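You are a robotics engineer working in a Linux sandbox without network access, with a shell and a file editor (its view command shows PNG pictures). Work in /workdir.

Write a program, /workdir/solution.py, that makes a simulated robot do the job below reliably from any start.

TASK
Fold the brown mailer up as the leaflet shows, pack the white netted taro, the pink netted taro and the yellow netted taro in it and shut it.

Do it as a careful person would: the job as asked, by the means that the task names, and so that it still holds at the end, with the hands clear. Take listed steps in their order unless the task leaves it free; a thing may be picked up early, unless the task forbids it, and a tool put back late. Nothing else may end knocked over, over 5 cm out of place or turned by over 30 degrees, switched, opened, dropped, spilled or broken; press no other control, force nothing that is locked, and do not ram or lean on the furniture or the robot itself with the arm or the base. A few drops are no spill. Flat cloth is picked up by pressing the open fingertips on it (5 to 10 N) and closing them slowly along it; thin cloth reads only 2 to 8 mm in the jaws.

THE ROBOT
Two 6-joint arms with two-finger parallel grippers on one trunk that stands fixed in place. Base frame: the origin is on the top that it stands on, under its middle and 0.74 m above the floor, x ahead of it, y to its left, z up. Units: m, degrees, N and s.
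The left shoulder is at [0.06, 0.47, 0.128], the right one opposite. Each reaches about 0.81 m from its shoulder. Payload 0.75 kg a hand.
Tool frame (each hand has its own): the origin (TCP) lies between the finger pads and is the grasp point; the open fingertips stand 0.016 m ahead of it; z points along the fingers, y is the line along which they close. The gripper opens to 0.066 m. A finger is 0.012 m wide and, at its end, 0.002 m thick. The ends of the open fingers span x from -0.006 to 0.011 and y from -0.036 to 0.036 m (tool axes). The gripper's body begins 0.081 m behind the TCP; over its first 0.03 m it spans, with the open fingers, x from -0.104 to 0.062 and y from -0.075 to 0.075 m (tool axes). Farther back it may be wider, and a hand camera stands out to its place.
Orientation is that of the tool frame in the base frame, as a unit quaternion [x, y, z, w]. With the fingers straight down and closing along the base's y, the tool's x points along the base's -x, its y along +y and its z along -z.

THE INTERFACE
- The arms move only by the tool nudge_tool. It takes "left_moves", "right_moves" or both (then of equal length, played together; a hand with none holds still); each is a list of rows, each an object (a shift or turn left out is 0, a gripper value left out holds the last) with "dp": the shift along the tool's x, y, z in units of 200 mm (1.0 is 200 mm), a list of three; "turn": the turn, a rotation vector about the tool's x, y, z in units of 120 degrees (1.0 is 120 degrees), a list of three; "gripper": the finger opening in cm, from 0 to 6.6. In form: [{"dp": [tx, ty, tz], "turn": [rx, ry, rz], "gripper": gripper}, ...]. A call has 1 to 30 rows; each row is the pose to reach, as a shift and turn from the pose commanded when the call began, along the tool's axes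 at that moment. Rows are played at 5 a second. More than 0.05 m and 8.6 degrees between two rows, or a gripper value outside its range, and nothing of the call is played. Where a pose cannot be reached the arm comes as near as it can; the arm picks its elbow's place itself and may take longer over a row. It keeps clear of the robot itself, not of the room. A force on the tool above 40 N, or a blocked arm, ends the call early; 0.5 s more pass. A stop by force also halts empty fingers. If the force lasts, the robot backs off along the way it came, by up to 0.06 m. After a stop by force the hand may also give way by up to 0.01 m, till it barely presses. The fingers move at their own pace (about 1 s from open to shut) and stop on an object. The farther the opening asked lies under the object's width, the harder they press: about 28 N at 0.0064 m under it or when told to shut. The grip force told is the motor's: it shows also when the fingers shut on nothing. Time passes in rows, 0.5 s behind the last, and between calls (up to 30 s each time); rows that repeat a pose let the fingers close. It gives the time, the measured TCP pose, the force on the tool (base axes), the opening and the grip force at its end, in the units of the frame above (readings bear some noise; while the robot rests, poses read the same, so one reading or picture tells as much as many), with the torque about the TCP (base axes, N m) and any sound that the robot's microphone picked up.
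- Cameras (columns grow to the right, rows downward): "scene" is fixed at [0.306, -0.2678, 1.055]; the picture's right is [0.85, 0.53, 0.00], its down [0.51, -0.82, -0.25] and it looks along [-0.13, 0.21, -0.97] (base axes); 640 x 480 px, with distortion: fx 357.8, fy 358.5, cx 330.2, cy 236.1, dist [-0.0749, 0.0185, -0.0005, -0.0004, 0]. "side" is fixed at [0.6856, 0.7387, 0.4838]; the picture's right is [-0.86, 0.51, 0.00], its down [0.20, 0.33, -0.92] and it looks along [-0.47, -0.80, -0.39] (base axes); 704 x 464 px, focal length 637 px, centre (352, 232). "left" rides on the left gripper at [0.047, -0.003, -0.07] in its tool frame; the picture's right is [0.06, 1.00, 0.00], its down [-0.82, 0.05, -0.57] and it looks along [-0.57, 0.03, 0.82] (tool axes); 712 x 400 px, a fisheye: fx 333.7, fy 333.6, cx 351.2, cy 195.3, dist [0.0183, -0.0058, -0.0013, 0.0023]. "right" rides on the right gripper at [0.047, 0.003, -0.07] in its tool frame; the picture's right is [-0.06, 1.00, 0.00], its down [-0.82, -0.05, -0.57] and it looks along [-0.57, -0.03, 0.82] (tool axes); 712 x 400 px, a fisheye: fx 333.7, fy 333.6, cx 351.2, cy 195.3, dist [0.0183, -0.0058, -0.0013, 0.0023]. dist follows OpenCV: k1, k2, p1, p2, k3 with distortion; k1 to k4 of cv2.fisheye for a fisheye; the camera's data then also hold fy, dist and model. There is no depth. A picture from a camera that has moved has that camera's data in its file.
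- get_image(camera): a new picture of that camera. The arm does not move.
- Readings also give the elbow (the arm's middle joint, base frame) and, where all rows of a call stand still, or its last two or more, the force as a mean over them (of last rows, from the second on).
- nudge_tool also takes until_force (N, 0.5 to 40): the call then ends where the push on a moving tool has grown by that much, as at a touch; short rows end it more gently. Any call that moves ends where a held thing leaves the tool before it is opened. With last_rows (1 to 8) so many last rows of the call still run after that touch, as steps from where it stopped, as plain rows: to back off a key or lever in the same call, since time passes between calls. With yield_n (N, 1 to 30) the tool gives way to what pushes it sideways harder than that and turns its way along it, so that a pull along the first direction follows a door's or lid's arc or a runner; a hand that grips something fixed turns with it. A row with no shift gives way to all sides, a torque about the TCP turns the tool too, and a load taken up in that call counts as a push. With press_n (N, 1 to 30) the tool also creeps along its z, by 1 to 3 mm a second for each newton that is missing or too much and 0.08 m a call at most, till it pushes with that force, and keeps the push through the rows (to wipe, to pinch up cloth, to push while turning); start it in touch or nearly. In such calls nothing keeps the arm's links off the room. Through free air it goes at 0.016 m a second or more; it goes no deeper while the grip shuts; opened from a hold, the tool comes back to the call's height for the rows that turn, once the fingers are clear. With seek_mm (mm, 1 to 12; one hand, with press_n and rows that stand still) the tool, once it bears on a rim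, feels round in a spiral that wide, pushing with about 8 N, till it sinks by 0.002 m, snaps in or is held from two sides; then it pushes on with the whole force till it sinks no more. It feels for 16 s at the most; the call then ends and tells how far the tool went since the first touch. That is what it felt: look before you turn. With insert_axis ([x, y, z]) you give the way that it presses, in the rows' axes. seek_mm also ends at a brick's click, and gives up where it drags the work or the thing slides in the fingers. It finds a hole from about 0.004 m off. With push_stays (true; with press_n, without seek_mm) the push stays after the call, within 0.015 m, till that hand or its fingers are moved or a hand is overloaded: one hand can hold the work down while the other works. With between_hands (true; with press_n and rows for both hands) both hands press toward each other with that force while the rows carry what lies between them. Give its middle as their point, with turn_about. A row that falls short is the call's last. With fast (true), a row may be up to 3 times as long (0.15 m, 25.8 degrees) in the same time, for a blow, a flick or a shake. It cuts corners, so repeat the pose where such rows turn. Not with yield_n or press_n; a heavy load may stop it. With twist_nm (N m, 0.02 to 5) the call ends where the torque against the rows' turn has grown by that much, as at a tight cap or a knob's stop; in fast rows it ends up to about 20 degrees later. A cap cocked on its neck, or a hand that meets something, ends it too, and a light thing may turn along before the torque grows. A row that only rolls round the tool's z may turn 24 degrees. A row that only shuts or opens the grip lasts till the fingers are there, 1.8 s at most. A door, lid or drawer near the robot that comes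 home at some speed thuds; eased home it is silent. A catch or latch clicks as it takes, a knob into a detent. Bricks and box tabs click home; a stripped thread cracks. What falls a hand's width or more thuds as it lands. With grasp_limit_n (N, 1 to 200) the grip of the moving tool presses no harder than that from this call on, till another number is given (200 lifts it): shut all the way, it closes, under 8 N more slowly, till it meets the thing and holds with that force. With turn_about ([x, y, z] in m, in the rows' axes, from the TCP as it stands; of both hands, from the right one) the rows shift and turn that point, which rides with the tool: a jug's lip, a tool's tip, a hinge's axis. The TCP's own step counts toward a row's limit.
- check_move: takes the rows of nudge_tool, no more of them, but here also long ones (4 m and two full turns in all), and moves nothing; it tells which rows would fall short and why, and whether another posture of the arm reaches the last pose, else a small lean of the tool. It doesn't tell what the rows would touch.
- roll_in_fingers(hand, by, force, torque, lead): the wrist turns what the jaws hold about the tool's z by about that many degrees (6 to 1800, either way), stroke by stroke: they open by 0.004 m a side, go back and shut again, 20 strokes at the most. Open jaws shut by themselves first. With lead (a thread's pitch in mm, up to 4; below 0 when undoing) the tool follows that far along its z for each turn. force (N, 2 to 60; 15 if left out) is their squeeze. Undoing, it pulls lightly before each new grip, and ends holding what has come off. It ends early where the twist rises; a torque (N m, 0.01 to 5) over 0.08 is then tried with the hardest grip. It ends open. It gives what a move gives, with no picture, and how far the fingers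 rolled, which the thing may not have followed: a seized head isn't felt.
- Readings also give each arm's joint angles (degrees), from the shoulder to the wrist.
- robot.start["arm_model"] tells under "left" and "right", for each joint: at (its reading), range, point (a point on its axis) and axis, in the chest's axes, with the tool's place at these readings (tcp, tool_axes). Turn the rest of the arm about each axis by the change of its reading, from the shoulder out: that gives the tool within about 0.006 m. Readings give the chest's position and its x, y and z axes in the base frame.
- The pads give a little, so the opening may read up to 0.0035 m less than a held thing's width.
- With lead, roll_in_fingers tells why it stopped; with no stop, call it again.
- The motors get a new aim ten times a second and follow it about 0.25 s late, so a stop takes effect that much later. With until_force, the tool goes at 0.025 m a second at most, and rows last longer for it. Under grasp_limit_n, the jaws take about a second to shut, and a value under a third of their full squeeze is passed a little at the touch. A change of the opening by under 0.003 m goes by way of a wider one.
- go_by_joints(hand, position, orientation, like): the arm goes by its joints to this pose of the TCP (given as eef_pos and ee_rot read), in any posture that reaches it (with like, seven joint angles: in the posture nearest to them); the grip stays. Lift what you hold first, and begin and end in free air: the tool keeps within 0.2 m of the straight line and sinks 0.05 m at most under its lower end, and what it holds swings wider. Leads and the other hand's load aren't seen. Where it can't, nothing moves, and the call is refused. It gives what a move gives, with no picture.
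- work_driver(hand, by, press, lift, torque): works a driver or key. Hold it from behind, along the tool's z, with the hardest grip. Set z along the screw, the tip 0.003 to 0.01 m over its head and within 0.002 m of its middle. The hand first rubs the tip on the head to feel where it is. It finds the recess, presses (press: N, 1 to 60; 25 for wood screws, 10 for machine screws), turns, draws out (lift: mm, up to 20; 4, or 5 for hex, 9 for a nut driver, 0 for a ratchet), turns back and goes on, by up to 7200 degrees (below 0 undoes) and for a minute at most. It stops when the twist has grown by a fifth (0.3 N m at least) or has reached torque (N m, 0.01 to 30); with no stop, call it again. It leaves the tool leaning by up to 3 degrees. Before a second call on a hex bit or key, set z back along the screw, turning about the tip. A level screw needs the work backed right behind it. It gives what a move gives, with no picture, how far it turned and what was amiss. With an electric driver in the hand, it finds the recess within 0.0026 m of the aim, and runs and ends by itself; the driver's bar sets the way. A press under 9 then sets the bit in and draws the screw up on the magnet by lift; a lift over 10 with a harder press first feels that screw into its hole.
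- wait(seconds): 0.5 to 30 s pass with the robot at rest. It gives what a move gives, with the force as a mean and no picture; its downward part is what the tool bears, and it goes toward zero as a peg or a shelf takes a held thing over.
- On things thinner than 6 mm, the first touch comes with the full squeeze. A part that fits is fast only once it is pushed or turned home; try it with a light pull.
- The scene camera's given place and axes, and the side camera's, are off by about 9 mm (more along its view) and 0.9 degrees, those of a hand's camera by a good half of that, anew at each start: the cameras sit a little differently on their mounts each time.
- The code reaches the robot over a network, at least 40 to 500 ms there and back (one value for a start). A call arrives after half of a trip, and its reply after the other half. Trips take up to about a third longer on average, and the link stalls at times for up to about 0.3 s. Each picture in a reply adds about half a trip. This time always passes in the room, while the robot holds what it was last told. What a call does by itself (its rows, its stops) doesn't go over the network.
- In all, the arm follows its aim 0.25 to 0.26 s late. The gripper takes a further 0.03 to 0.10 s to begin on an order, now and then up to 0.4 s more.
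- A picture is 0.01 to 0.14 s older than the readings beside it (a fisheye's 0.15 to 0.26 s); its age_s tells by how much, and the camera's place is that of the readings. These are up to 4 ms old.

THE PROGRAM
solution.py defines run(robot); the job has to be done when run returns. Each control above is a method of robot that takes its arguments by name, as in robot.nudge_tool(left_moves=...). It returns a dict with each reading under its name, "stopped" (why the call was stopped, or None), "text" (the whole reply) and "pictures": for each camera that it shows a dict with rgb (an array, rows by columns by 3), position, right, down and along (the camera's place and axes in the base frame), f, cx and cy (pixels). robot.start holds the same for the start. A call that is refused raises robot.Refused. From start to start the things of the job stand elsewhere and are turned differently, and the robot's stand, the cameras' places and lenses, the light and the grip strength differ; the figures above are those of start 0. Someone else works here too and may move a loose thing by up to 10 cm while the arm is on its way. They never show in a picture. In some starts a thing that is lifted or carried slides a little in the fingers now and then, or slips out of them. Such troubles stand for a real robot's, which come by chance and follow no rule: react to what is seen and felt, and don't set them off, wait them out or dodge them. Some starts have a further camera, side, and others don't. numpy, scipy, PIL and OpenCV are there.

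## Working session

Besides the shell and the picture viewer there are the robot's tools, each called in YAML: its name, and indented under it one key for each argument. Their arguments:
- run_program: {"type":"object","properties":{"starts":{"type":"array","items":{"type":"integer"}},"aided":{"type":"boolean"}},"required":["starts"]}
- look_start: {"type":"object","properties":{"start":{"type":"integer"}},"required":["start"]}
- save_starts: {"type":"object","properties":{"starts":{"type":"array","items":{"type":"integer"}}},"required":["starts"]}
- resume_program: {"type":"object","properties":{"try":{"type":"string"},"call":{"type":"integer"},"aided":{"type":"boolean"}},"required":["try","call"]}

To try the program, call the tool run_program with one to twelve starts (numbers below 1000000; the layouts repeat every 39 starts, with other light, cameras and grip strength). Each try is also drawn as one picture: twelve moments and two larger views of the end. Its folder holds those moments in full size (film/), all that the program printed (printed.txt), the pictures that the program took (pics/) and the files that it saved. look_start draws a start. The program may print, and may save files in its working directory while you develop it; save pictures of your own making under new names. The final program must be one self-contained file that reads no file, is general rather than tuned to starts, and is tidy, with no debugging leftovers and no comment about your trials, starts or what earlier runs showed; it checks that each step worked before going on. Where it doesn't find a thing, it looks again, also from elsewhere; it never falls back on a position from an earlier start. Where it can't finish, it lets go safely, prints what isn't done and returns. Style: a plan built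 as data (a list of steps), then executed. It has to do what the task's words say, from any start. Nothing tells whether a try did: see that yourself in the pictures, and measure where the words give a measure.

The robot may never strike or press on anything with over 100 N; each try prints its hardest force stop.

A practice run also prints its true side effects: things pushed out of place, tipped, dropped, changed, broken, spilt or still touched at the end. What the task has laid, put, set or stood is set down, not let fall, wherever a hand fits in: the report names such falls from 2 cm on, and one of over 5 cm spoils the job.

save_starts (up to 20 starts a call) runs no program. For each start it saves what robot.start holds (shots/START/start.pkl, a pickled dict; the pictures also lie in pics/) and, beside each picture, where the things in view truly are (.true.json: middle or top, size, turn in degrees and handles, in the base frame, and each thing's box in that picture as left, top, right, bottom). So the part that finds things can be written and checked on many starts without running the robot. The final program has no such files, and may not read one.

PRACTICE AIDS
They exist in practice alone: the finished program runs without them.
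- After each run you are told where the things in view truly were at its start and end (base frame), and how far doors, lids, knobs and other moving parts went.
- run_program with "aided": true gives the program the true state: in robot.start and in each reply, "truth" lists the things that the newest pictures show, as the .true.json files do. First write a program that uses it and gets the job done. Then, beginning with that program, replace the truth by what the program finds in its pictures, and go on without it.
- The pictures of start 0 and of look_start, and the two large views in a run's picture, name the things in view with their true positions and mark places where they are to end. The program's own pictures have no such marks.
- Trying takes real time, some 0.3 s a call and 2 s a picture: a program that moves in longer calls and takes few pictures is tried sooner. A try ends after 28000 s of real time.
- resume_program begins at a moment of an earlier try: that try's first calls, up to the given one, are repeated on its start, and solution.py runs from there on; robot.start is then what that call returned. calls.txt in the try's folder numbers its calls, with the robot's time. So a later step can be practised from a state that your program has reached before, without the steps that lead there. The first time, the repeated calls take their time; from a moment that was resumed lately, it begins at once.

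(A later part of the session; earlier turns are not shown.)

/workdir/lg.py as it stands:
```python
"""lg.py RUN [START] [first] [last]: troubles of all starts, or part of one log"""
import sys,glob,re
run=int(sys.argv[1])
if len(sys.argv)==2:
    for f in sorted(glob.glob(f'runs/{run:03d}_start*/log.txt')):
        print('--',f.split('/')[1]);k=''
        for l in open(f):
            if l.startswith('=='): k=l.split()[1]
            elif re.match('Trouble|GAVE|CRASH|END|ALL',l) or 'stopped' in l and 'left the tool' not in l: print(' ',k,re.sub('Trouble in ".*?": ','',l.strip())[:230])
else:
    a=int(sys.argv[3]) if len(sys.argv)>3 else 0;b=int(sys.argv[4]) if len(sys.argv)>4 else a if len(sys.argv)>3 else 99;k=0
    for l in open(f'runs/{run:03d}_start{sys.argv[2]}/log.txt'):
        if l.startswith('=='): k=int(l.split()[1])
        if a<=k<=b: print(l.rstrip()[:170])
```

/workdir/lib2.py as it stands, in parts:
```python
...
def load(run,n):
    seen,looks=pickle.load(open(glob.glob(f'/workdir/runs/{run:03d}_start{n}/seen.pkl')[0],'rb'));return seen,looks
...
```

run_program:
  starts: [62,63,64,65,66,67,70,72]
  aided: true

```text
start 62: the program ran to its end; ended at 1604 s after 1004 calls; force stops 0; side effects: none; picture: runs/053_start62/film.png
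truly, at the start (base frame, m): brown mailer middle [0.188, 0.041, 0.002], turned 56.0 degrees; white netted taro middle [0.259, -0.184, 0.017], turned -171.0 degrees; brown mailer inside top [0.185, 0.044, 0.003], turned 56.0 degrees; pink netted taro middle [0.016, -0.23, 0.017], turned -161.0 degrees; yellow netted taro middle [0.265, 0.383, 0.018], turned -131.0 degrees; brown mailer front wall middle [0.261, -0.008, 0.002], turned to 0.0 degrees (shut 90.0, open 0.0); brown mailer left front ear middle [0.193, -0.106, 0.002], turned to -0.0 degrees (shut 90.0, open 0.0); brown mailer right front ear middle [0.327, 0.093, 0.002], turned to -0.0 degrees (shut 90.0, open 0.0); brown mailer right inner wall middle [0.299, 0.207, 0.002], turned to 0.0 degrees (shut 90.0, open 0.0); brown mailer right wall top middle [0.28, 0.178, 0.002], turned to 0.0 degrees (shut 90.0, open 0.0); brown mailer right outer wall middle [0.261, 0.149, 0.002], turned to -0.0 degrees (shut 90.0, open 0.0); brown mailer left outer wall middle [0.116, -0.066, 0.002], turned to -0.0 degrees (shut 90.0, open 0.0); brown mailer left wall top middle [0.096, -0.095, 0.002], turned to 0.0 degrees (shut 90.0, open 0.0); brown mailer left inner wall middle [0.077, -0.124, 0.002], turned to 0.0 degrees (shut 90.0, open 0.0); brown mailer right back ear middle [0.183, 0.189, 0.002], turned to 0.0 degrees (shut 90.0, open 0.0); brown mailer back wall middle [0.115, 0.091, 0.002], turned to -0.0 degrees (shut 90.0, open 0.0)
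truly, at the end (base frame, m): brown mailer middle [0.239, 0.001, 0.002], turned 89.0 degrees; white netted taro middle [0.24, -0.049, 0.02], turned 171.0 degrees; brown mailer inside top [0.235, 0.002, 0.003], turned 89.0 degrees; pink netted taro middle [0.22, 0.006, 0.02], turned 176.0 degrees; yellow netted taro middle [0.249, 0.054, 0.021], turned -177.0 degrees; brown mailer right wall top middle [0.241, 0.097, 0.065], turned to 87.5 degrees (shut 90.0, open 0.0); brown mailer left wall top middle [0.237, -0.094, 0.064], turned to 91.8 degrees (shut 90.0, open 0.0); brown mailer right outer wall middle [0.241, 0.1, 0.033], turned to 89.6 degrees (shut 90.0, open 0.0); brown mailer right front ear middle [0.274, 0.096, 0.034], turned to 89.5 degrees (shut 90.0, open 0.0); brown mailer left outer wall middle [0.237, -0.097, 0.033], turned to 89.6 degrees (shut 90.0, open 0.0); brown mailer right inner wall middle [0.24, 0.093, 0.034], turned to 91.9 degrees (shut 90.0, open 0.0); brown mailer left front ear middle [0.271, -0.094, 0.034], turned to 89.5 degrees (shut 90.0, open 0.0); brown mailer right lid wing middle [0.24, 0.089, 0.039], turned to 89.1 degrees (shut 90.0, open 0.0); brown mailer right back ear middle [0.21, 0.097, 0.031], turned to 89.5 degrees (shut 90.0, open 0.0); brown mailer left inner wall middle [0.237, -0.09, 0.033], turned to 87.5 degrees (shut 90.0, open 0.0); brown mailer left back ear middle [0.206, -0.093, 0.031], turned to 89.5 degrees (shut 90.0, open 0.0)
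truly, parts that move: brown mailer front wall turns from 90 (shut) to 0 (open) degrees: 0 at the start, 0 to 146.1 on the way, 85.4 at the end; brown mailer left front ear turns from 90 (shut) to 0 (open) degrees: -0 at the start, -22.5 to 134.9 on the way, 89.5 at the end; brown mailer right front ear turns from 90 (shut) to 0 (open) degrees: -0 at the start, -22.5 to 145.2 on the way, 89.5 at the end; brown mailer right inner wall turns from 90 (shut) to 0 (open) degrees: 0 at the start, -0.1 to 98.2 on the way, 91.9 at the end; brown mailer right wall top turns from 90 (shut) to 0 (open) degrees: 0 at the start, 0 to 97.8 on the way, 87.5 at the end; brown mailer right outer wall turns from 90 (shut) to 0 (open) degrees: -0 at the start, -0 to 90.4 on the way, 89.6 at the end; brown mailer left outer wall turns from 90 (shut) to 0 (open) degrees: -0 at the start, -0.1 to 90.4 on the way, 89.6 at the end; brown mailer left wall top turns from 90 (shut) to 0 (open) degrees: 0 at the start, 0 to 96.4 on the way, 91.8 at the end

start 63: the program ran to its end; ended at 1770 s after 1046 calls; force stops 0; side effects: none; picture: runs/053_start63/film.png
truly, at the start (base frame, m): brown mailer middle [0.186, -0.021, 0.002], turned 60.0 degrees; white netted taro middle [0.279, -0.256, 0.017], turned 139.0 degrees; brown mailer inside top [0.183, -0.02, 0.003], turned 60.0 degrees; pink netted taro middle [0.169, -0.252, 0.017], turned 172.0 degrees; yellow netted taro middle [0.148, 0.22, 0.018], turned -127.0 degrees; brown mailer right front ear middle [0.321, 0.04, 0.002], turned to -0.0 degrees (shut 90.0, open 0.0); brown mailer front wall middle [0.263, -0.065, 0.002], turned to 0.0 degrees (shut 90.0, open 0.0); brown mailer right outer wall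 middle [0.25, 0.092, 0.002], turned to -0.0 degrees (shut 90.0, open 0.0); brown mailer right wall top middle [0.268, 0.122, 0.002], turned to 0.0 degrees (shut 90.0, open 0.0); brown mailer right inner wall middle [0.284, 0.152, 0.002], turned to 0.0 degrees (shut 90.0, open 0.0); brown mailer right back ear middle [0.17, 0.126, 0.002], turned to 0.0 degrees (shut 90.0, open 0.0); brown mailer left front ear middle [0.203, -0.169, 0.002], turned to -0.0 degrees (shut 90.0, open 0.0); brown mailer back wall middle [0.11, 0.022, 0.002], turned to -0.0 degrees (shut 90.0, open 0.0); brown mailer left outer wall middle [0.122, -0.135, 0.002], turned to -0.0 degrees (shut 90.0, open 0.0); brown mailer right lid wing middle [0.089, 0.161, 0.002], turned to 0.0 degrees (shut 90.0, open 0.0); brown mailer left wall top middle [0.105, -0.165, 0.002], turned to 0.0 degrees (shut 90.0, open 0.0)
truly, at the end (base frame, m): brown mailer middle [0.24, 0.0, 0.002], turned 86.0 degrees; white netted taro middle [0.245, -0.053, 0.02], turned 178.0 degrees; brown mailer inside top [0.236, 0.0, 0.003], turned 86.0 degrees; pink netted taro middle [0.229, 0.002, 0.02], turned 166.0 degrees; yellow netted taro middle [0.255, 0.052, 0.021], turned -179.0 degrees; brown mailer right wall top middle [0.246, 0.095, 0.064], turned to 92.4 degrees (shut 90.0, open 0.0); brown mailer left wall top middle [0.234, -0.095, 0.065], turned to 90.9 degrees (shut 90.0, open 0.0); brown mailer right outer wall middle [0.246, 0.099, 0.033], turned to 89.6 degrees (shut 90.0, open 0.0); brown mailer left outer wall middle [0.234, -0.098, 0.033], turned to 89.6 degrees (shut 90.0, open 0.0); brown mailer left front ear middle [0.268, -0.097, 0.034], turned to 89.5 degrees (shut 90.0, open 0.0); brown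 mailer right back ear middle [0.216, 0.097, 0.031], turned to 89.5 degrees (shut 90.0, open 0.0); brown mailer right front ear middle [0.28, 0.093, 0.034], turned to 89.5 degrees (shut 90.0, open 0.0); brown mailer right inner wall middle [0.246, 0.091, 0.033], turned to 86.9 degrees (shut 90.0, open 0.0); brown mailer right lid wing middle [0.245, 0.087, 0.039], turned to 90.9 degrees (shut 90.0, open 0.0); brown mailer left inner wall middle [0.235, -0.091, 0.033], turned to 88.4 degrees (shut 90.0, open 0.0); brown mailer left lid wing middle [0.234, -0.085, 0.039], turned to 94.0 degrees (shut 90.0, open 0.0)
truly, parts that move: brown mailer right front ear turns from 90 (shut) to 0 (open) degrees: -0 at the start, -20.2 to 141.7 on the way, 89.5 at the end; brown mailer front wall turns from 90 (shut) to 0 (open) degrees: 0 at the start, 0 to 145.3 on the way, 85.3 at the end; brown mailer right outer wall turns from 90 (shut) to 0 (open) degrees: -0 at the start, -0 to 90.4 on the way, 89.6 at the end; brown mailer right wall top turns from 90 (shut) to 0 (open) degrees: 0 at the start, 0 to 98.5 on the way, 92.4 at the end; brown mailer right inner wall turns from 90 (shut) to 0 (open) degrees: 0 at the start, -0.1 to 103 on the way, 86.9 at the end; brown mailer right back ear turns from 90 (shut) to 0 (open) degrees: 0 at the start, -31.1 to 139.2 on the way, 89.5 at the end; brown mailer left front ear turns from 90 (shut) to 0 (open) degrees: -0 at the start, -20.2 to 144.4 on the way, 89.5 at the end; brown mailer back wall turns from 90 (shut) to 0 (open) degrees: -0 at the start, -0.5 to 148.1 on the way, 91.2 at the end

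start 64: the program ran to its end; ended at 1845 s after 948 calls; force stops 0; side effects: none; picture: runs/053_start64/film.png
truly, at the start (base frame, m): brown mailer middle [0.194, -0.062, 0.002], turned 120.0 degrees; white netted taro middle [0.2, -0.315, 0.017], turned 164.0 degrees; brown mailer inside top [0.191, -0.064, 0.003], turned 120.0 degrees; pink netted taro middle [0.071, -0.334, 0.017], turned -158.0 degrees; yellow netted taro middle [0.031, 0.307, 0.018], turned -147.0 degrees; brown mailer left inner wall middle [0.295, -0.234, 0.002], turned to 0.0 degrees (shut 90.0, open 0.0); brown mailer left wall top middle [0.278, -0.204, 0.002], turned to 0.0 degrees (shut 90.0, open 0.0); brown mailer left outer wall middle [0.26, -0.174, 0.002], turned to -0.0 degrees (shut 90.0, open 0.0); brown mailer left back ear middle [0.181, -0.21, 0.002], turned to 0.0 degrees (shut 90.0, open 0.0); brown mailer left front ear middle [0.33, -0.122, 0.002], turned to -0.0 degrees (shut 90.0, open 0.0); brown mailer left lid wing middle [0.1, -0.246, 0.002], turned to 0.0 degrees (shut 90.0, open 0.0); brown mailer back wall middle [0.118, -0.107, 0.002], turned to -0.0 degrees (shut 90.0, open 0.0); brown mailer lid middle [0.044, -0.151, 0.002], turned to -0.0 degrees (shut 90.0, open 0.0); brown mailer front wall middle [0.27, -0.018, 0.002], turned to 0.0 degrees (shut 90.0, open 0.0)
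truly, at the end (base frame, m): brown mailer middle [0.248, 0.005, 0.002], turned 87.0 degrees; white netted taro middle [0.258, -0.054, 0.02], turned 169.0 degrees; brown mailer inside top [0.244, 0.005, 0.003], turned 87.0 degrees; pink netted taro middle [0.234, 0.004, 0.02], turned 149.0 degrees; yellow netted taro middle [0.256, 0.056, 0.021], turned 180.0 degrees; brown mailer right wall top middle [0.253, 0.1, 0.064], turned to 92.8 degrees (shut 90.0, open 0.0); brown mailer left wall top middle [0.243, -0.09, 0.065], turned to 90.3 degrees (shut 90.0, open 0.0); brown mailer right outer wall middle [0.253, 0.103, 0.033], turned to 89.6 degrees (shut 90.0, open 0.0); brown mailer right back ear middle [0.222, 0.101, 0.031], turned to 89.5 degrees (shut 90.0, open 0.0); brown mailer left outer wall middle [0.243, -0.094, 0.033], turned to 89.6 degrees (shut 90.0, open 0.0); brown mailer right inner wall middle [0.253, 0.096, 0.033], turned to 86.6 degrees (shut 90.0, open 0.0); brown mailer right front ear middle [0.288, 0.098, 0.034], turned to 89.5 degrees (shut 90.0, open 0.0); brown mailer right lid wing middle [0.252, 0.092, 0.039], turned to 89.0 degrees (shut 90.0, open 0.0); brown mailer left front ear middle [0.278, -0.092, 0.034], turned to 89.5 degrees (shut 90.0, open 0.0); brown mailer left inner wall middle [0.243, -0.086, 0.034], turned to 89.0 degrees (shut 90.0, open 0.0); brown mailer left lid wing middle [0.243, -0.082, 0.039], turned to 90.3 degrees (shut 90.0, open 0.0)
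truly, parts that move: brown mailer left inner wall turns from 90 (shut) to 0 (open) degrees: 0 at the start, 0 to 98.1 on the way, 89 at the end; brown mailer left wall top turns from 90 (shut) to 0 (open) degrees: 0 at the start, 0 to 98.5 on the way, 90.3 at the end; brown mailer left outer wall turns from 90 (shut) to 0 (open) degrees: -0 at the start, -0 to 90.4 on the way, 89.6 at the end; brown mailer left back ear turns from 90 (shut) to 0 (open) degrees: 0 at the start, -30.3 to 140 on the way, 89.5 at the end; brown mailer left front ear turns from 90 (shut) to 0 (open) degrees: -0 at the start, -23.1 to 143.4 on the way, 89.5 at the end; brown mailer left lid wing turns from 90 (shut) to 0 (open) degrees: 0 at the start, 0 to 151.5 on the way, 90.3 at the end; brown mailer back wall turns from 90 (shut) to 0 (open) degrees: -0 at the start, -0.5 to 148.7 on the way, 91.2 at the end; brown mailer lid turns from 90 (shut) to 0 (open) degrees: -0 at the start, -3 to 91.2 on the way, 91.2 at the end

start 65: the program ran to its end; ended at 2116 s after 1219 calls; force stops 2, the hardest at 46 N; side effects: none; picture: runs/053_start65/film.png
truly, at the start (base frame, m): brown mailer middle [0.153, -0.038, 0.002], turned 73.0 degrees; white netted taro middle [0.173, -0.304, 0.017], turned 136.0 degrees; brown mailer inside top [0.149, -0.036, 0.003], turned 73.0 degrees; pink netted taro middle [0.028, -0.289, 0.017], turned 145.0 degrees; yellow netted taro middle [0.079, 0.233, 0.018], turned -170.0 degrees; brown mailer right front ear middle [0.271, 0.052, 0.002], turned to -0.0 degrees (shut 90.0, open 0.0); brown mailer front wall middle [0.237, -0.063, 0.002], turned to 0.0 degrees (shut 90.0, open 0.0); brown mailer right outer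 wall middle [0.19, 0.087, 0.002], turned to -0.0 degrees (shut 90.0, open 0.0); brown mailer right wall top middle [0.201, 0.12, 0.002], turned to 0.0 degrees (shut 90.0, open 0.0); brown mailer right inner wall middle [0.21, 0.153, 0.002], turned to 0.0 degrees (shut 90.0, open 0.0); brown mailer left front ear middle [0.201, -0.177, 0.002], turned to -0.0 degrees (shut 90.0, open 0.0); brown mailer right back ear middle [0.105, 0.102, 0.002], turned to 0.0 degrees (shut 90.0, open 0.0); brown mailer back wall middle [0.068, -0.012, 0.002], turned to -0.0 degrees (shut 90.0, open 0.0); brown mailer left outer wall middle [0.115, -0.162, 0.002], turned to -0.0 degrees (shut 90.0, open 0.0); brown mailer left wall top middle [0.105, -0.195, 0.002], turned to 0.0 degrees (shut 90.0, open 0.0); brown mailer left back ear middle [0.035, -0.127, 0.002], turned to 0.0 degrees (shut 90.0, open 0.0)
truly, at the end (base frame, m): brown mailer middle [0.244, 0.003, 0.002], turned 88.0 degrees; white netted taro middle [0.249, -0.054, 0.02], turned 172.0 degrees; brown mailer inside top [0.24, 0.004, 0.003], turned 88.0 degrees; pink netted taro middle [0.231, 0.005, 0.02], turned 155.0 degrees; yellow netted taro middle [0.257, 0.057, 0.021], turned 178.0 degrees; brown mailer left wall top middle [0.24, -0.092, 0.065], turned to 88.5 degrees (shut 90.0, open 0.0); brown mailer right wall top middle [0.247, 0.099, 0.065], turned to 84.4 degrees (shut 90.0, open 0.0); brown mailer left outer wall middle [0.239, -0.095, 0.033], turned to 89.6 degrees (shut 90.0, open 0.0); brown mailer left front ear middle [0.274, -0.093, 0.034], turned to 89.5 degrees (shut 90.0, open 0.0); brown mailer right outer wall middle [0.248, 0.102, 0.033], turned to 89.6 degrees (shut 90.0, open 0.0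); brown mailer left inner wall middle [0.24, -0.088, 0.034], turned to 90.8 degrees (shut 90.0, open 0.0); brown mailer left lid wing middle [0.239, -0.084, 0.039], turned to 89.1 degrees (shut 90.0, open 0.0); brown mailer right front ear middle [0.282, 0.097, 0.034], turned to 89.5 degrees (shut 90.0, open 0.0); brown mailer right back ear middle [0.217, 0.1, 0.031], turned to 89.5 degrees (shut 90.0, open 0.0); brown mailer right inner wall middle [0.247, 0.095, 0.034], turned to 94.9 degrees (shut 90.0, open 0.0); brown mailer right lid wing middle [0.246, 0.091, 0.039], turned to 89.1 degrees (shut 90.0, open 0.0)
truly, parts that move: brown mailer right front ear turns from 90 (shut) to 0 (open) degrees: -0 at the start, -21.5 to 140.7 on the way, 89.5 at the end; brown mailer front wall turns from 90 (shut) to 0 (open) degrees: 0 at the start, 0 to 145.8 on the way, 84 at the end; brown mailer right outer wall turns from 90 (shut) to 0 (open) degrees: -0 at the start, -0 to 90.4 on the way, 89.6 at the end; brown mailer right wall top turns from 90 (shut) to 0 (open) degrees: 0 at the start, 0 to 97.9 on the way, 84.4 at the end; brown mailer right inner wall turns from 90 (shut) to 0 (open) degrees: 0 at the start, -0.1 to 109.6 on the way, 94.9 at the end; brown mailer left front ear turns from 90 (shut) to 0 (open) degrees: -0 at the start, -21.5 to 142.1 on the way, 89.5 at the end; brown mailer right back ear turns from 90 (shut) to 0 (open) degrees: 0 at the start, -33.4 to 144.8 on the way, 89.5 at the end; brown mailer back wall turns from 90 (shut) to 0 (open) degrees: -0 at the start, -1.9 to 148.2 on the way, 91.2 at the end

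start 66: the program ran to its end; ended at 1480 s after 970 calls; force stops 0; side effects: none; picture: runs/053_start66/film.png
truly, at the start (base frame, m): brown mailer middle [0.293, 0.04, 0.002], turned 90.0 degrees; white netted taro middle [0.275, -0.207, 0.017], turned 177.0 degrees; brown mailer inside top [0.289, 0.04, 0.003], turned 90.0 degrees; pink netted taro middle [0.176, -0.246, 0.017], turned -178.0 degrees; yellow netted taro middle [0.252, 0.293, 0.018], turned 161.0 degrees; brown mailer left inner wall middle [0.294, -0.159, 0.002], turned to 0.0 degrees (shut 90.0, open 0.0); brown mailer left wall top middle [0.294, -0.125, 0.002], turned to 0.0 degrees (shut 90.0, open 0.0); brown mailer left outer wall middle [0.294, -0.09, 0.002], turned to -0.0 degrees (shut 90.0, open 0.0); brown mailer right outer wall middle [0.292, 0.17, 0.002], turned to -0.0 degrees (shut 90.0, open 0.0); brown mailer right front ear middle [0.379, 0.16, 0.002], turned to -0.0 degrees (shut 90.0, open 0.0); brown mailer right wall top middle [0.292, 0.205, 0.002], turned to 0.0 degrees (shut 90.0, open 0.0); brown mailer left front ear middle [0.38, -0.08, 0.002], turned to -0.0 degrees (shut 90.0, open 0.0); brown mailer front wall middle [0.381, 0.04, 0.002], turned to 0.0 degrees (shut 90.0, open 0.0); brown mailer right inner wall middle [0.292, 0.239, 0.002], turned to 0.0 degrees (shut 90.0, open 0.0); brown mailer left back ear middle [0.207, -0.081, 0.002], turned to 0.0 degrees (shut 90.0, open 0.0); brown mailer right back ear middle [0.206, 0.159, 0.002], turned to 0.0 degrees (shut 90.0, open 0.0)
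truly, at the end (base frame, m): brown mailer middle [0.236, 0.002, 0.002], turned 88.0 degrees; white netted taro middle [0.239, -0.054, 0.02], turned 171.0 degrees; brown mailer inside top [0.232, 0.002, 0.003], turned 88.0 degrees; pink netted taro middle [0.222, 0.005, 0.02], turned 173.0 degrees; yellow netted taro middle [0.252, 0.052, 0.021], turned -177.0 degrees; brown mailer right wall top middle [0.24, 0.097, 0.065], turned to 85.9 degrees (shut 90.0, open 0.0); brown mailer left wall top middle [0.232, -0.093, 0.065], turned to 89.6 degrees (shut 90.0, open 0.0); brown mailer right outer wall middle [0.24, 0.1, 0.033], turned to 89.6 degrees (shut 90.0, open 0.0); brown mailer left outer wall middle [0.232, -0.096, 0.033], turned to 89.6 degrees (shut 90.0, open 0.0); brown mailer left front ear middle [0.266, -0.094, 0.034], turned to 89.5 degrees (shut 90.0, open 0.0); brown mailer right front ear middle [0.274, 0.096, 0.034], turned to 89.5 degrees (shut 90.0, open 0.0); brown mailer right lid wing middle [0.24, 0.089, 0.041], turned to 89.0 degrees (shut 90.0, open 0.0); brown mailer right back ear middle [0.209, 0.098, 0.031], turned to 89.5 degrees (shut 90.0, open 0.0); brown mailer right inner wall middle [0.24, 0.093, 0.034], turned to 93.5 degrees (shut 90.0, open 0.0); brown mailer left lid wing middle [0.233, -0.085, 0.041], turned to 89.0 degrees (shut 90.0, open 0.0); brown mailer left inner wall middle [0.232, -0.089, 0.034], turned to 89.8 degrees (shut 90.0, open 0.0)
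truly, parts that move: brown mailer left inner wall turns from 90 (shut) to 0 (open) degrees: 0 at the start, 0 to 109.5 on the way, 89.8 at the end; brown mailer left wall top turns from 90 (shut) to 0 (open) degrees: 0 at the start, 0 to 98 on the way, 89.6 at the end; brown mailer left outer wall turns from 90 (shut) to 0 (open) degrees: -0 at the start, -0 to 90.4 on the way, 89.6 at the end; brown mailer right outer wall turns from 90 (shut) to 0 (open) degrees: -0 at the start, -0 to 90.4 on the way, 89.6 at the end; brown mailer right front ear turns from 90 (shut) to 0 (open) degrees: -0 at the start, -23.8 to 140.4 on the way, 89.5 at the end; brown mailer right wall top turns from 90 (shut) to 0 (open) degrees: 0 at the start, 0 to 99 on the way, 85.9 at the end; brown mailer left front ear turns from 90 (shut) to 0 (open) degrees: -0 at the start, -23.8 to 138 on the way, 89.5 at the end; brown mailer front wall turns from 90 (shut) to 0 (open) degrees: 0 at the start, 0 to 146.6 on the way, 85.4 at the end

start 67: the program ran to its end; ended at 1821 s after 934 calls; force stops 0; side effects: none; picture: runs/053_start67/film.png
truly, at the start (base frame, m): brown mailer middle [0.278, 0.036, 0.002], turned 100.0 degrees; white netted taro middle [0.285, -0.236, 0.017], turned 175.0 degrees; brown mailer inside top [0.274, 0.035, 0.003], turned 100.0 degrees; pink netted taro middle [0.156, -0.186, 0.017], turned 158.0 degrees; yellow netted taro middle [0.213, 0.42, 0.018], turned 171.0 degrees; brown mailer left wall top middle [0.305, -0.127, 0.002], turned to 0.0 degrees (shut 90.0, open 0.0); brown mailer left inner wall middle [0.311, -0.161, 0.002], turned to 0.0 degrees (shut 90.0, open 0.0); brown mailer left outer wall middle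 [0.299, -0.092, 0.002], turned to -0.0 degrees (shut 90.0, open 0.0); brown mailer left front ear middle [0.383, -0.068, 0.002], turned to -0.0 degrees (shut 90.0, open 0.0); brown mailer left back ear middle [0.212, -0.097, 0.002], turned to 0.0 degrees (shut 90.0, open 0.0); brown mailer right front ear middle [0.343, 0.168, 0.002], turned to -0.0 degrees (shut 90.0, open 0.0); brown mailer right outer wall middle [0.256, 0.164, 0.002], turned to -0.0 degrees (shut 90.0, open 0.0); brown mailer right wall top middle [0.25, 0.198, 0.002], turned to 0.0 degrees (shut 90.0, open 0.0); brown mailer right inner wall middle [0.245, 0.232, 0.002], turned to 0.0 degrees (shut 90.0, open 0.0); brown mailer right back ear middle [0.172, 0.14, 0.002], turned to 0.0 degrees (shut 90.0, open 0.0); brown mailer front wall middle [0.364, 0.05, 0.002], turned to 0.0 degrees (shut 90.0, open 0.0)
truly, at the end (base frame, m): brown mailer middle [0.246, -0.004, 0.002], turned 84.0 degrees; white netted taro middle [0.242, -0.062, 0.02], turned 172.0 degrees; brown mailer inside top [0.242, -0.003, 0.003], turned 84.0 degrees; pink netted taro middle [0.23, -0.005, 0.02], turned 170.0 degrees; yellow netted taro middle [0.261, 0.046, 0.021], turned -180.0 degrees; brown mailer left wall top middle [0.235, -0.098, 0.065], turned to 87.9 degrees (shut 90.0, open 0.0); brown mailer right wall top middle [0.256, 0.091, 0.064], turned to 91.4 degrees (shut 90.0, open 0.0); brown mailer left front ear middle [0.269, -0.102, 0.034], turned to 89.5 degrees (shut 90.0, open 0.0); brown mailer left outer wall middle [0.235, -0.102, 0.033], turned to 89.6 degrees (shut 90.0, open 0.0); brown mailer left inner wall middle [0.236, -0.095, 0.034], turned to 91.4 degrees (shut 90.0, open 0.0); brown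 mailer left lid wing middle [0.235, -0.091, 0.039], turned to 89.1 degrees (shut 90.0, open 0.0); brown mailer right outer wall middle [0.256, 0.094, 0.033], turned to 89.6 degrees (shut 90.0, open 0.0); brown mailer left back ear middle [0.205, -0.095, 0.031], turned to 89.5 degrees (shut 90.0, open 0.0); brown mailer right back ear middle [0.225, 0.094, 0.031], turned to 89.5 degrees (shut 90.0, open 0.0); brown mailer right inner wall middle [0.256, 0.087, 0.033], turned to 87.9 degrees (shut 90.0, open 0.0); brown mailer right lid wing middle [0.254, 0.083, 0.039], turned to 89.0 degrees (shut 90.0, open 0.0)
truly, parts that move: brown mailer left wall top turns from 90 (shut) to 0 (open) degrees: 0 at the start, 0 to 96 on the way, 87.9 at the end; brown mailer left inner wall turns from 90 (shut) to 0 (open) degrees: 0 at the start, 0 to 103.8 on the way, 91.4 at the end; brown mailer left outer wall turns from 90 (shut) to 0 (open) degrees: -0 at the start, -0 to 90.4 on the way, 89.6 at the end; brown mailer left front ear turns from 90 (shut) to 0 (open) degrees: -0 at the start, -22.9 to 142.8 on the way, 89.5 at the end; brown mailer left back ear turns from 90 (shut) to 0 (open) degrees: 0 at the start, -28.9 to 141.6 on the way, 89.5 at the end; brown mailer right front ear turns from 90 (shut) to 0 (open) degrees: -0 at the start, -22.9 to 142.9 on the way, 89.5 at the end; brown mailer right outer wall turns from 90 (shut) to 0 (open) degrees: -0 at the start, -0 to 90.4 on the way, 89.6 at the end; brown mailer right wall top turns from 90 (shut) to 0 (open) degrees: 0 at the start, 0 to 98.8 on the way, 91.4 at the end

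start 70: the program ran to its end; ended at 1604 s after 1014 calls; force stops 0; side effects: none; picture: runs/053_start70/film.png
truly, at the start (base frame, m): brown mailer middle [0.207, -0.023, 0.002], turned 62.0 degrees; white netted taro middle [0.232, -0.289, 0.017], turned 135.0 degrees; brown mailer inside top [0.203, -0.021, 0.003], turned 62.0 degrees; pink netted taro middle [0.114, -0.343, 0.017], turned -155.0 degrees; yellow netted taro middle [0.198, 0.263, 0.018], turned -145.0 degrees; brown mailer right front ear middle [0.34, 0.042, 0.002], turned to -0.0 degrees (shut 90.0, open 0.0); brown mailer right outer wall middle [0.268, 0.092, 0.002], turned to -0.0 degrees (shut 90.0, open 0.0); brown mailer right wall top middle [0.285, 0.122, 0.002], turned to 0.0 degrees (shut 90.0, open 0.0); brown mailer right inner wall middle [0.301, 0.153, 0.002], turned to 0.0 degrees (shut 90.0, open 0.0); brown mailer front wall middle [0.284, -0.064, 0.002], turned to 0.0 degrees (shut 90.0, open 0.0); brown mailer right back ear middle [0.187, 0.124, 0.002], turned to 0.0 degrees (shut 90.0, open 0.0); brown mailer back wall middle [0.129, 0.019, 0.002], turned to -0.0 degrees (shut 90.0, open 0.0); brown mailer left front ear middle [0.227, -0.169, 0.002], turned to -0.0 degrees (shut 90.0, open 0.0); brown mailer left outer wall middle [0.145, -0.137, 0.002], turned to -0.0 degrees (shut 90.0, open 0.0); brown mailer right lid wing middle [0.105, 0.157, 0.002], turned to 0.0 degrees (shut 90.0, open 0.0); brown mailer lid middle [0.053, 0.06, 0.002], turned to -0.0 degrees (shut 90.0, open 0.0)
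truly, at the end (base frame, m): brown mailer middle [0.236, -0.001, 0.002], turned 89.0 degrees; white netted taro middle [0.237, -0.054, 0.02], turned 172.0 degrees; brown mailer inside top [0.232, -0.001, 0.003], turned 89.0 degrees; pink netted taro middle [0.226, -0.001, 0.02], turned 171.0 degrees; yellow netted taro middle [0.248, 0.052, 0.021], turned -177.0 degrees; brown mailer left wall top middle [0.235, -0.096, 0.065], turned to 87.8 degrees (shut 90.0, open 0.0); brown mailer right wall top middle [0.237, 0.094, 0.065], turned to 88.7 degrees (shut 90.0, open 0.0); brown mailer right outer wall middle [0.237, 0.097, 0.033], turned to 89.6 degrees (shut 90.0, open 0.0); brown mailer left outer wall middle [0.235, -0.1, 0.033], turned to 89.6 degrees (shut 90.0, open 0.0); brown mailer left front ear middle [0.27, -0.097, 0.034], turned to 89.5 degrees (shut 90.0, open 0.0); brown mailer right front ear middle [0.271, 0.094, 0.034], turned to 89.5 degrees (shut 90.0, open 0.0); brown mailer right inner wall middle [0.237, 0.09, 0.034], turned to 90.6 degrees (shut 90.0, open 0.0); brown mailer left inner wall middle [0.235, -0.092, 0.034], turned to 91.6 degrees (shut 90.0, open 0.0); brown mailer right lid wing middle [0.236, 0.086, 0.039], turned to 89.1 degrees (shut 90.0, open 0.0); brown mailer left lid wing middle [0.234, -0.088, 0.039], turned to 89.1 degrees (shut 90.0, open 0.0); brown mailer right back ear middle [0.206, 0.094, 0.031], turned to 89.5 degrees (shut 90.0, open 0.0)
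truly, parts that move: brown mailer right front ear turns from 90 (shut) to 0 (open) degrees: -0 at the start, -14.9 to 144.5 on the way, 89.5 at the end; brown mailer right outer wall turns from 90 (shut) to 0 (open) degrees: -0 at the start, -0 to 90.4 on the way, 89.6 at the end; brown mailer right wall top turns from 90 (shut) to 0 (open) degrees: 0 at the start, 0 to 98.2 on the way, 88.7 at the end; brown mailer right inner wall turns from 90 (shut) to 0 (open) degrees: 0 at the start, 0 to 97.9 on the way, 90.6 at the end; brown mailer front wall turns from 90 (shut) to 0 (open) degrees: 0 at the start, 0 to 143.5 on the way, 84.4 at the end; brown mailer right back ear turns from 90 (shut) to 0 (open) degrees: 0 at the start, -29.3 to 139.7 on the way, 89.5 at the end; brown mailer back wall turns from 90 (shut) to 0 (open) degrees: -0 at the start, -2.6 to 147.3 on the way, 91.2 at the end; brown mailer left front ear turns from 90 (shut) to 0 (open) degrees: -0 at the start, -14.9 to 145.5 on the way, 89.5 at the end

start 72: the program ran to its end; ended at 1700 s after 965 calls; force stops 0; side effects: none; picture: runs/053_start72/film.png
truly, at the start (base frame, m): brown mailer middle [0.238, 0.063, 0.002], turned 95.0 degrees; white netted taro middle [0.227, -0.328, 0.017], turned 164.0 degrees; brown mailer inside top [0.234, 0.063, 0.003], turned 95.0 degrees; pink netted taro middle [0.057, -0.273, 0.017], turned -163.0 degrees; yellow netted taro middle [0.095, 0.334, 0.018], turned -177.0 degrees; brown mailer front wall middle [0.326, 0.072, 0.002], turned to 0.0 degrees (shut 90.0, open 0.0); brown mailer right front ear middle [0.313, 0.191, 0.002], turned to -0.0 degrees (shut 90.0, open 0.0); brown mailer right outer wall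 middle [0.226, 0.193, 0.002], turned to -0.0 degrees (shut 90.0, open 0.0); brown mailer left inner wall middle [0.257, -0.135, 0.002], turned to 0.0 degrees (shut 90.0, open 0.0); brown mailer right wall top middle [0.222, 0.227, 0.002], turned to 0.0 degrees (shut 90.0, open 0.0); brown mailer left wall top middle [0.254, -0.101, 0.002], turned to 0.0 degrees (shut 90.0, open 0.0); brown mailer left front ear middle [0.336, -0.048, 0.002], turned to -0.0 degrees (shut 90.0, open 0.0); brown mailer left outer wall middle [0.251, -0.066, 0.002], turned to -0.0 degrees (shut 90.0, open 0.0); brown mailer right inner wall middle [0.219, 0.262, 0.002], turned to 0.0 degrees (shut 90.0, open 0.0); brown mailer back wall middle [0.15, 0.055, 0.002], turned to -0.0 degrees (shut 90.0, open 0.0); brown mailer right back ear middle [0.141, 0.175, 0.002], turned to 0.0 degrees (shut 90.0, open 0.0)
truly, at the end (base frame, m): brown mailer middle [0.251, 0.0, 0.002], turned 86.0 degrees; white netted taro middle [0.251, -0.055, 0.02], turned 174.0 degrees; brown mailer inside top [0.247, 0.0, 0.003], turned 86.0 degrees; pink netted taro middle [0.236, 0.002, 0.02], turned 163.0 degrees; yellow netted taro middle [0.263, 0.061, 0.021], turned 179.0 degrees; brown mailer right wall top middle [0.258, 0.095, 0.064], turned to 91.9 degrees (shut 90.0, open 0.0); brown mailer left wall top middle [0.244, -0.095, 0.065], turned to 90.9 degrees (shut 90.0, open 0.0); brown mailer right outer wall middle [0.259, 0.098, 0.033], turned to 89.6 degrees (shut 90.0, open 0.0); brown mailer right back ear middle [0.228, 0.097, 0.031], turned to 89.5 degrees (shut 90.0, open 0.0); brown mailer left outer wall middle [0.244, -0.099, 0.033], turned to 89.6 degrees (shut 90.0, open 0.0); brown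 mailer right inner wall middle [0.258, 0.091, 0.033], turned to 87.5 degrees (shut 90.0, open 0.0); brown mailer left front ear middle [0.278, -0.098, 0.034], turned to 89.5 degrees (shut 90.0, open 0.0); brown mailer right lid wing middle [0.257, 0.087, 0.039], turned to 89.0 degrees (shut 90.0, open 0.0); brown mailer right front ear middle [0.293, 0.092, 0.034], turned to 89.5 degrees (shut 90.0, open 0.0); brown mailer left inner wall middle [0.244, -0.091, 0.033], turned to 88.5 degrees (shut 90.0, open 0.0); brown mailer left lid wing middle [0.244, -0.087, 0.039], turned to 89.0 degrees (shut 90.0, open 0.0)
truly, parts that move: brown mailer front wall turns from 90 (shut) to 0 (open) degrees: 0 at the start, 0 to 145.8 on the way, 84.6 at the end; brown mailer right front ear turns from 90 (shut) to 0 (open) degrees: -0 at the start, -21.7 to 144.2 on the way, 89.5 at the end; brown mailer right outer wall turns from 90 (shut) to 0 (open) degrees: -0 at the start, -0.1 to 90.4 on the way, 89.6 at the end; brown mailer left inner wall turns from 90 (shut) to 0 (open) degrees: 0 at the start, 0 to 98.5 on the way, 88.5 at the end; brown mailer right wall top turns from 90 (shut) to 0 (open) degrees: 0 at the start, 0 to 99.1 on the way, 91.9 at the end; brown mailer left wall top turns from 90 (shut) to 0 (open) degrees: 0 at the start, 0 to 98.2 on the way, 90.9 at the end; brown mailer left front ear turns from 90 (shut) to 0 (open) degrees: -0 at the start, -21.7 to 141.6 on the way, 89.5 at the end; brown mailer left outer wall turns from 90 (shut) to 0 (open) degrees: -0 at the start, -0 to 90.4 on the way, 89.6 at the end
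```

```bash
cd /workdir; python lg.py 53; grep -h "risen" runs/053_start*/log.txt | cut -c1-90
```

```text
-- 053_start62
  27 ALL DONE
  27 END {'front': 85, 'fe-': 90, 'fe+': 90, 'i+': 92, 't+': 88, 'o+': 90, 'o-': 90, 't-': 92, 'i-': 88, 'be+': 90, 'back': 91, 'w+': 89, 'lid': 91, 'tuck': 88, 'be-': 90, 'w-': 89} ['(-50 -2 82)', '(4 19 87)', '(53 -9 94)']
-- 053_start63
  27 ALL DONE
  27 END {'fe+': 90, 'front': 85, 'o+': 90, 't+': 92, 'i+': 87, 'be+': 90, 'fe-': 90, 'back': 91, 'o-': 90, 'w+': 91, 't-': 91, 'i-': 88, 'lid': 91, 'be-': 90, 'w-': 94, 'tuck': 88} ['(-53 -8 92)', '(1 11 80)', '(53 -12 95)']
-- 053_start64
  27 ALL DONE
  27 END {'i-': 89, 't-': 90, 'o-': 90, 'be-': 90, 'fe-': 90, 'w-': 90, 'back': 91, 'lid': 91, 'front': 85, 'fe+': 90, 'i+': 87, 't+': 93, 'o+': 90, 'be+': 90, 'tuck': 88, 'w+': 89} ['(-58 -13 82)', '(-2 14 62)', '(51 -5 93)']
-- 053_start65
  16 #487 stopped stopped in row 4 (right hand): the force on the tool passed its limit at 46 N (the readings are from after the
  16 EXC Failed('a move was stopped: stopped in row 4 (right hand): t ['roll_side:1294', 'go:299']
  16 a move was stopped: stopped in row 4 (right hand): the force on the tool passed its limit at 46 N (the readings are from after the stop); the commanded pose is now the measured one
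  16 EXC Failed('a move was stopped: a hand is held back') ['roll_side:1290', 'go:299']
  16 a move was stopped: a hand is held back
  16 #538 stopped stopped in row 1 (right hand): the force on the tool passed its limit at 42 N (the readings are from after the
  18 the side flap is not between the fingers
  27 ALL DONE
  27 END {'fe+': 90, 'front': 84, 'o+': 90, 't+': 84, 'i+': 95, 'fe-': 90, 'be+': 90, 'back': 91, 'o-': 90, 't-': 88, 'be-': 90, 'i-': 91, 'w+': 89, 'w-': 89, 'lid': 91, 'tuck': 88} ['(-57 -7 84)', '(1 13 67)', '(54 -11 90)']
-- 053_start66
  27 ALL DONE
  27 END {'i-': 90, 't-': 90, 'o-': 90, 'o+': 90, 'fe+': 90, 't+': 86, 'fe-': 90, 'front': 85, 'i+': 94, 'be-': 90, 'be+': 90, 'back': 91, 'w+': 89, 'lid': 89, 'tuck': 90, 'w-': 89} ['(-56 -5 83)', '(2 14 85)', '(51 -14 95)']
-- 053_start67
  27 ALL DONE
  27 END {'t-': 88, 'i-': 91, 'o-': 90, 'fe-': 90, 'be-': 90, 'fe+': 90, 'o+': 90, 't+': 91, 'i+': 88, 'be+': 90, 'front': 84, 'w-': 89, 'w+': 89, 'back': 91, 'lid': 91, 'tuck': 88} ['(-58 -3 88)', '(-3 15 86)', '(51 -10 96)']
-- 053_start70
  10 EXC Failed('a move was stopped: a hand is held back') ['raise_back:1192', 'pinch_flat_ear:1181', 'settle:320', 'go:299']
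  10 a move was stopped: a hand is held back
  27 ALL DONE
  27 END {'fe+': 90, 'o+': 90, 't+': 89, 'i+': 91, 'front': 84, 'be+': 90, 'back': 91, 'fe-': 90, 'o-': 90, 'w+': 89, 'lid': 91, 'i-': 92, 't-': 88, 'be-': 90, 'w-': 89, 'tuck': 88} ['(-53 -2 83)', '(-0 10 82)', '(53 -11 94)']
-- 053_start72
  27 ALL DONE
  27 END {'front': 85, 'fe+': 90, 'o+': 90, 'i-': 88, 't+': 92, 't-': 91, 'fe-': 90, 'o-': 90, 'i+': 88, 'back': 91, 'be+': 90, 'w+': 89, 'be-': 90, 'lid': 91, 'w-': 89, 'tuck': 88} ['(-55 -4 88)', '(1 15 77)', '(62 -7 93)']
[risen 45.0 #559] d(5 -0 1) t1 o-=49 t-=9 i-=8 be-=87 |e(1 1 1) F(-1 -0 -4) g0
[risen 45.0 #644] d(-3 0 -1) t1 i+=8 t+=9 o+=49 |e(-0 2 1) F(2 0 -1) g0
[risen 45.0 #511] d(2 1 1) o-=49 t-=8 i-=8 |e(-0 1 0) F(-2 -1 -4) g0
[risen 45.0 #630] d(-1 -0 -1) o+=50 t+=8 i+=8 be+=86 |e(-1 2 1) F(1 0 -4) g0
[risen 45.0 #455] d(2 1 1) i-=8 t-=8 o-=49 be-=86 |e(-1 0 -1) F(-3 1 -3) g0
[risen 45.0 #530] d(-2 -3 -1) t1 i+=8 t+=8 o+=49 |e(0 0 -1) F(2 1 -3) g0
[risen 43.0 #480] d(26 2 0) o-=21 t-=34 i-=11 |e(-0 -1 -0) F(-2 -0 -3) g0
[risen 57.0 #536] d(0 -3 0) |e(-0 2 0) F(-1 -0 -3) g0
[risen 45.0 #721] d(-24 -2 0) |e(0 1 -1) F(0 -1 -4) g0
[risen 45.0 #846] d(-3 -0 -1) t1 o+=50 t+=8 i+=8 |e(-1 0 1) F(1 -1 -3) g0
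[risen 45.0 #487] d(2 0 1) t1 i-=8 t-=8 o-=50 be-=86 |e(1 3 1) F(-2 1 -3) g0
[risen 45.0 #587] d(-1 -3 -1) t1 o+=48 t+=9 i+=8 |e(3 0 1) F(-0 -2 -3) g0
[risen 45.0 #507] d(4 -3 0) t-=8 i-=8 o-=48 |e(-0 0 2) F(-2 -0 -3) g0
[risen 45.0 #590] d(-2 -3 -2) t2 o+=48 t+=9 i+=8 be+=85 |e(0 0 -0) F(2 -0 -3) g0
[risen 45.0 #488] d(3 -2 1) o-=48 i-=8 t-=8 be-=86 |e(1 0 0) F(-1 0 -3) g0
[risen 43.0 #601] d(-2 -1 0) t1 o+=49 t+=9 i+=8 be+=86 |e(1 1 -1) F(2 0 -3) g0
[risen 45.0 #450] d(3 -4 1) i-=8 t-=9 o-=48 be-=86 |e(-1 2 -0) F(-2 -1 -3) g0
[risen 45.0 #530] d(-2 -3 -0) t1 o+=50 t+=8 i+=8 |e(-1 3 -0) F(2 -0 -3) g0
```

```bash
cd /workdir && python lg.py 53 65 16 19 | cut -c1-150
```

```text
== 16 roll over the right side wall
[look (250 5 89) #467] d(-0 0 0) back=90
[under #473] d(26 2 -0) t9 |e(-1 2 -0) F(-2 4 1) g0
[risen 43.0 #480] d(26 2 0) o-=21 t-=34 i-=11 |e(-0 -1 -0) F(-2 -0 -3) g0
[top #486] d(25 2 1) front=84 fe-=89 o-=88 t-=93 be-=89 i-=3 |e(3 -2 3) F(4 -1 26) g36
   #487 stopped stopped in row 4 (right hand): the force on the tool passed its limit at 46 N (the readings are from after the
EXC Failed('a move was stopped: stopped in row 4 (right hand): t ['roll_side:1294', 'go:299']
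[exc #487] d(25 2 1) fe-=94 o-=91 be-=98 |e(0 0 0) F(1 0 4) g2 |e(0 0 0) F(0 -1 5) g41
Trouble in "roll over the right side wall": a move was stopped: stopped in row 4 (right hand): the force on the tool passed its limit at 46 N (the rea
[look (249 9 86) !fe--10 !o-+12 !t--43 #509] d(-0 0 -0) fe-=84 o-=50 t-=53 be-=85
[look (249 10 86) !fe--10 !o-+12 !t--43 #521] d(1 1 0)
[under #529] d(4 -2 0) t9 |e(-0 1 -0) F(-3 4 1) g0
[risen 57.0 #536] d(0 -3 0) |e(-0 2 0) F(-1 -0 -3) g0
EXC Failed('a move was stopped: a hand is held back') ['roll_side:1290', 'go:299']
[exc #537] d(0 -3 1) fe-=106 o-=72 t-=98 be-=94 |e(-2 -1 1) F(4 1 2) g2 |e(9 -0 21) F(-11 6 21) g33
Trouble in "roll over the right side wall": a move was stopped: a hand is held back
   #538 stopped stopped in row 1 (right hand): the force on the tool passed its limit at 42 N (the readings are from after the
[look (254 9 87) !fe--14 !t--27 !i-+30 #559] d(0 0 0) fe-=84 o-=50 t-=56 be-=86
[look (244 -0 90) !fe--14 !t--27 !i-+29 #579] d(0 0 -0) back=87
[look (247 0 90) !fe--14 !t--26 !i-+29 #591] d(-0 0 0)
[under #597] d(0 1 0) o-=58 t-=69 |e(1 -1 -0) F(-4 4 2) g66
[top #604] d(1 3 0) fe-=89 back=89 o-=87 t-=94 be-=89 i-=10 |e(-0 1 1) F(2 -3 0) g34
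[dwelt #607] d(-0 3 0) t-=98 i-=57 |e(-1 1 -1) F(4 -2 0) g34
[rolled #609] d(1 3 0) t-=72 i-=102 |e(4 1 4) F(7 -4 5) g16
[squeezed #612] d(1 3 0) i-=106 |e(3 0 2) F(5 -0 15) g13
[stroke #615] d(-2 3 -1) o-=90 i-=109 |e(-2 1 -6) F(7 -1 10) g10
[stroke #618] d(-2 3 -1) |e(-2 1 -4) F(6 -2 16) g10
[stroke #621] d(-2 3 -1) |e(-2 1 -1) F(4 -0 19) g10
[stroke #624] d(-1 3 -1) |e(-1 1 2) F(2 1 21) g10
[squeezed #630] d(-3 4 -0) t1 t-=78 i-=102 |e(-3 0 -4) F(3 -2 -7) g8
[stroke #633] d(-2 4 -0) t1 |e(-2 -0 -1) F(-1 -0 0) g8
[stroke #636] d(-1 4 -0) t1 |e(-1 0 2) F(-1 1 2) g8
[stroke #639] d(0 3 -0) t1 |e(1 -0 3) F(-1 0 3) g8
[stroke #642] d(1 3 -0) t1 |e(1 -0 5) F(1 -2 4) g8
[squeezed #648] d(0 4 1) t1 |e(0 -1 -0) F(1 -1 0) g8
[stroke #651] d(1 5 0) |e(1 1 1) F(-2 1 2) g8
[stroke #654] d(2 5 0) |e(2 0 3) F(-0 1 7) g8
   #656 heard: click, click
[stroke #657] d(2 4 -0) |e(2 0 6) F(-2 1 11) g8
[opened #661] d(1 5 0) i-=99 |e(0 0 1) F(5 -3 -3) g30
[look (242 2 91) #669] d(0 -0 0) t1
[seat #680] d(1 -1 -0) t-=90 i-=90 |e(3 -1 9) F(0 0 15) g0
[look (243 2 91) #697] d(0 -0 0)
== 17 lock the right side wall
== 18 roll over the left side wall
[look (242 2 90) #709] d(0 0 -0)
[under #714] d(-26 -0 -0) t9 |e(0 0 -1) F(3 3 1) g0
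[risen 45.0 #721] d(-24 -2 0) |e(0 1 -1) F(0 -1 -4) g0
[top #724] d(-24 -2 -0) |e(-2 -1 -1) F(4 2 0) g34
[dwelt #727] d(-24 -2 0) |e(1 -2 2) F(-1 -1 -1) g34
[rolled #729] d(-22 -3 1) fe+=64 |e(-4 2 -1) F(-6 -4 -1) g11
[squeezed #732] d(-21 -3 1) |e(-1 3 -0) F(-11 -1 1) g10
[stroke #735] d(-21 -3 1) |e(-1 3 2) F(-1 5 8) g10
[stroke #738] d(-20 -3 1) |e(-3 3 4) F(-4 3 8) g9
[stroke #741] d(-20 -3 1) fe+=69 |e(-5 3 4) F(-8 1 10) g8
[stroke #744] d(-20 -3 1) |e(-5 3 6) F(-5 3 10) g8
[squeezed #750] d(-17 -10 2) t3 fe+=75 lid=4 |e(-4 7 1) F(-2 0 0) g2
EXC Failed('the side flap is not between the fingers') ['roll_side:1300', 'finish_side:1316', 'latch:1343']
[exc #750] d(-17 -10 2) t3 |e(-4 7 1) F(-2 0 0) g2 |e(5 -2 1) F(0 -1 4) g2
Trouble in "roll over the left side wall": the side flap is not between the fingers
[look (254 6 91) #772] d(0 -0 0) fe+=67 lid=-0
[ear #788] d(1 0 -0) t1 fe+=139 |e(-1 0 -1) F(3 1 1) g0
[look (255 7 90) #803] d(-0 -0 0) fe+=84
[look (245 3 90) #820] d(0 0 -0)
[look (248 2 90) #831] d(0 1 -0) lid=2
[under #839] d(-5 2 -1) t9 |e(3 0 -2) F(5 4 2) g0
[risen 45.0 #846] d(-3 -0 -1) t1 o+=50 t+=8 i+=8 |e(-1 0 1) F(1 -1 -3) g0
[top #851] d(-0 -1 -1) fe+=89 o+=89 t+=98 i+=14 be+=89 |e(2 1 -2) F(-1 0 6) g34
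[dwelt #854] d(1 -1 -1) i+=58 |e(2 -1 -1) F(-3 -0 0) g34
[rolled #856] d(-0 -1 -1) t+=70 i+=109 |e(-4 -2 4) F(-7 -4 5) g17
   #857 stopped stopped in row 1 (left hand): the held thing left the tool; the commanded pose is now the measured one
[squeezed #860] d(2 5 0) t2 |e(1 -1 0) F(3 1 3) g10
[stroke #863] d(0 5 0) t2 |e(-0 -1 2) F(-0 -2 9) g10
[stroke #866] d(-0 4 0) t2 |e(-1 -1 4) F(0 -2 9) g10
[stroke #869] d(-1 4 0) t2 t+=80 i+=101 |e(-1 -1 4) F(-0 -1 8) g9
   #870 heard: click, click
[stroke #872] d(-2 4 0) t2 |e(-2 -2 5) F(1 -1 10) g9
[opened #876] d(0 6 -0) t3 lid=-0 |e(-0 2 -0) F(1 -0 -3) g30
[look (245 2 90) #884] d(-1 3 -0) t3
[seat #895] d(-3 2 -0) t4 t+=84 i+=96 |e(-3 -3 12) F(2 1 17) g0
[look (249 0 90) #912] d(0 -0 -0)
== 19 lock the left side wall
```

```bash
cd /workdir && cat lib2.py | head -30; cat > t43.py <<'E'
from lib2 import *
seen,looks=pickle.load(open('runs/053_start65/seen.pkl','rb'))
ims=[]
for s in seen:
    if s['n'] in (477,479,533,535,718,720,843,845) or 715<s['n']<722 or 474<s['n']<481 or 840<s['n']<847:
        im=cv2.imdecode(s['png'],1)[...,::-1];print(s['n'],s['camera'],im.shape)
        if s['camera']=='scene': im=im[60:360,100:634]
        else: im=cv2.resize(im,(534,300))
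        ims.append(im)
cv2.imwrite('v/a.png',np.vstack([np.hstack(ims[i:i+2]) for i in range(0,len(ims),2)]))
E
python t43.py
```

```text
import pickle,glob,json,time
for _p in ('core.py','model.py','see.py','steps.py','plan.py','devkit.py'): exec(compile(open('/workdir/'+_p).read(),_p,'exec'))
from dev import truth,start
np.set_printoptions(precision=2,suppress=True,linewidth=200)
def draw(view,box,fold,reach=3,zoom=1):
    im=view.lens['rgb'][...,::-1].copy();im=cv2.resize(im,None,fx=zoom,fy=zoom,interpolation=cv2.INTER_CUBIC)
    _,n,P,px,nr=silhouette(view,box,fold);d,ok=view.edges(px,nr,reach)
    for p,a,b in zip(px,d,ok): cv2.circle(im,tuple(np.round((p+.5)*zoom-.5).astype(int).tolist()),1,(0,255,0) if b and abs(a)<1.5 else (0,255,255) if b else (0,0,255),-1)
    return im
def sheet(ims,cols,f='/workdir/v/a.png',W=None):
    W=W or 2000//cols;out=[]
    for im in ims:
        k=W/im.shape[1];out.append(cv2.resize(im,None,fx=k,fy=k,interpolation=cv2.INTER_AREA))
    H=max(i.shape[0] for i in out);out=[np.pad(i,((0,H-i.shape[0]),(0,W-i.shape[1]),(0,0))) for i in out]
    while len(out)%cols: out.append(out[0]*0)
    cv2.imwrite(f,np.vstack([np.hstack(out[i:i+cols]) for i in range(0,len(out),cols)]))
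def xyw(T): return np.r_[T[:2,3],yaw_of(T)]
def load(run,n):
    seen,looks=pickle.load(open(glob.glob(f'/workdir/runs/{run:03d}_start{n}/seen.pkl')[0],'rb'));return seen,looks
def mkview(s): return View(dict(s['lens'],rgb=cv2.imdecode(s['png'],1)),s['T'].copy(),s['doubt'])
477 scene (480, 640, 3)
479 right (400, 712, 3)
533 scene (480, 640, 3)
535 right (400, 712, 3)
718 scene (480, 640, 3)
720 left (400, 712, 3)
843 scene (480, 640, 3)
845 left (400, 712, 3)
```

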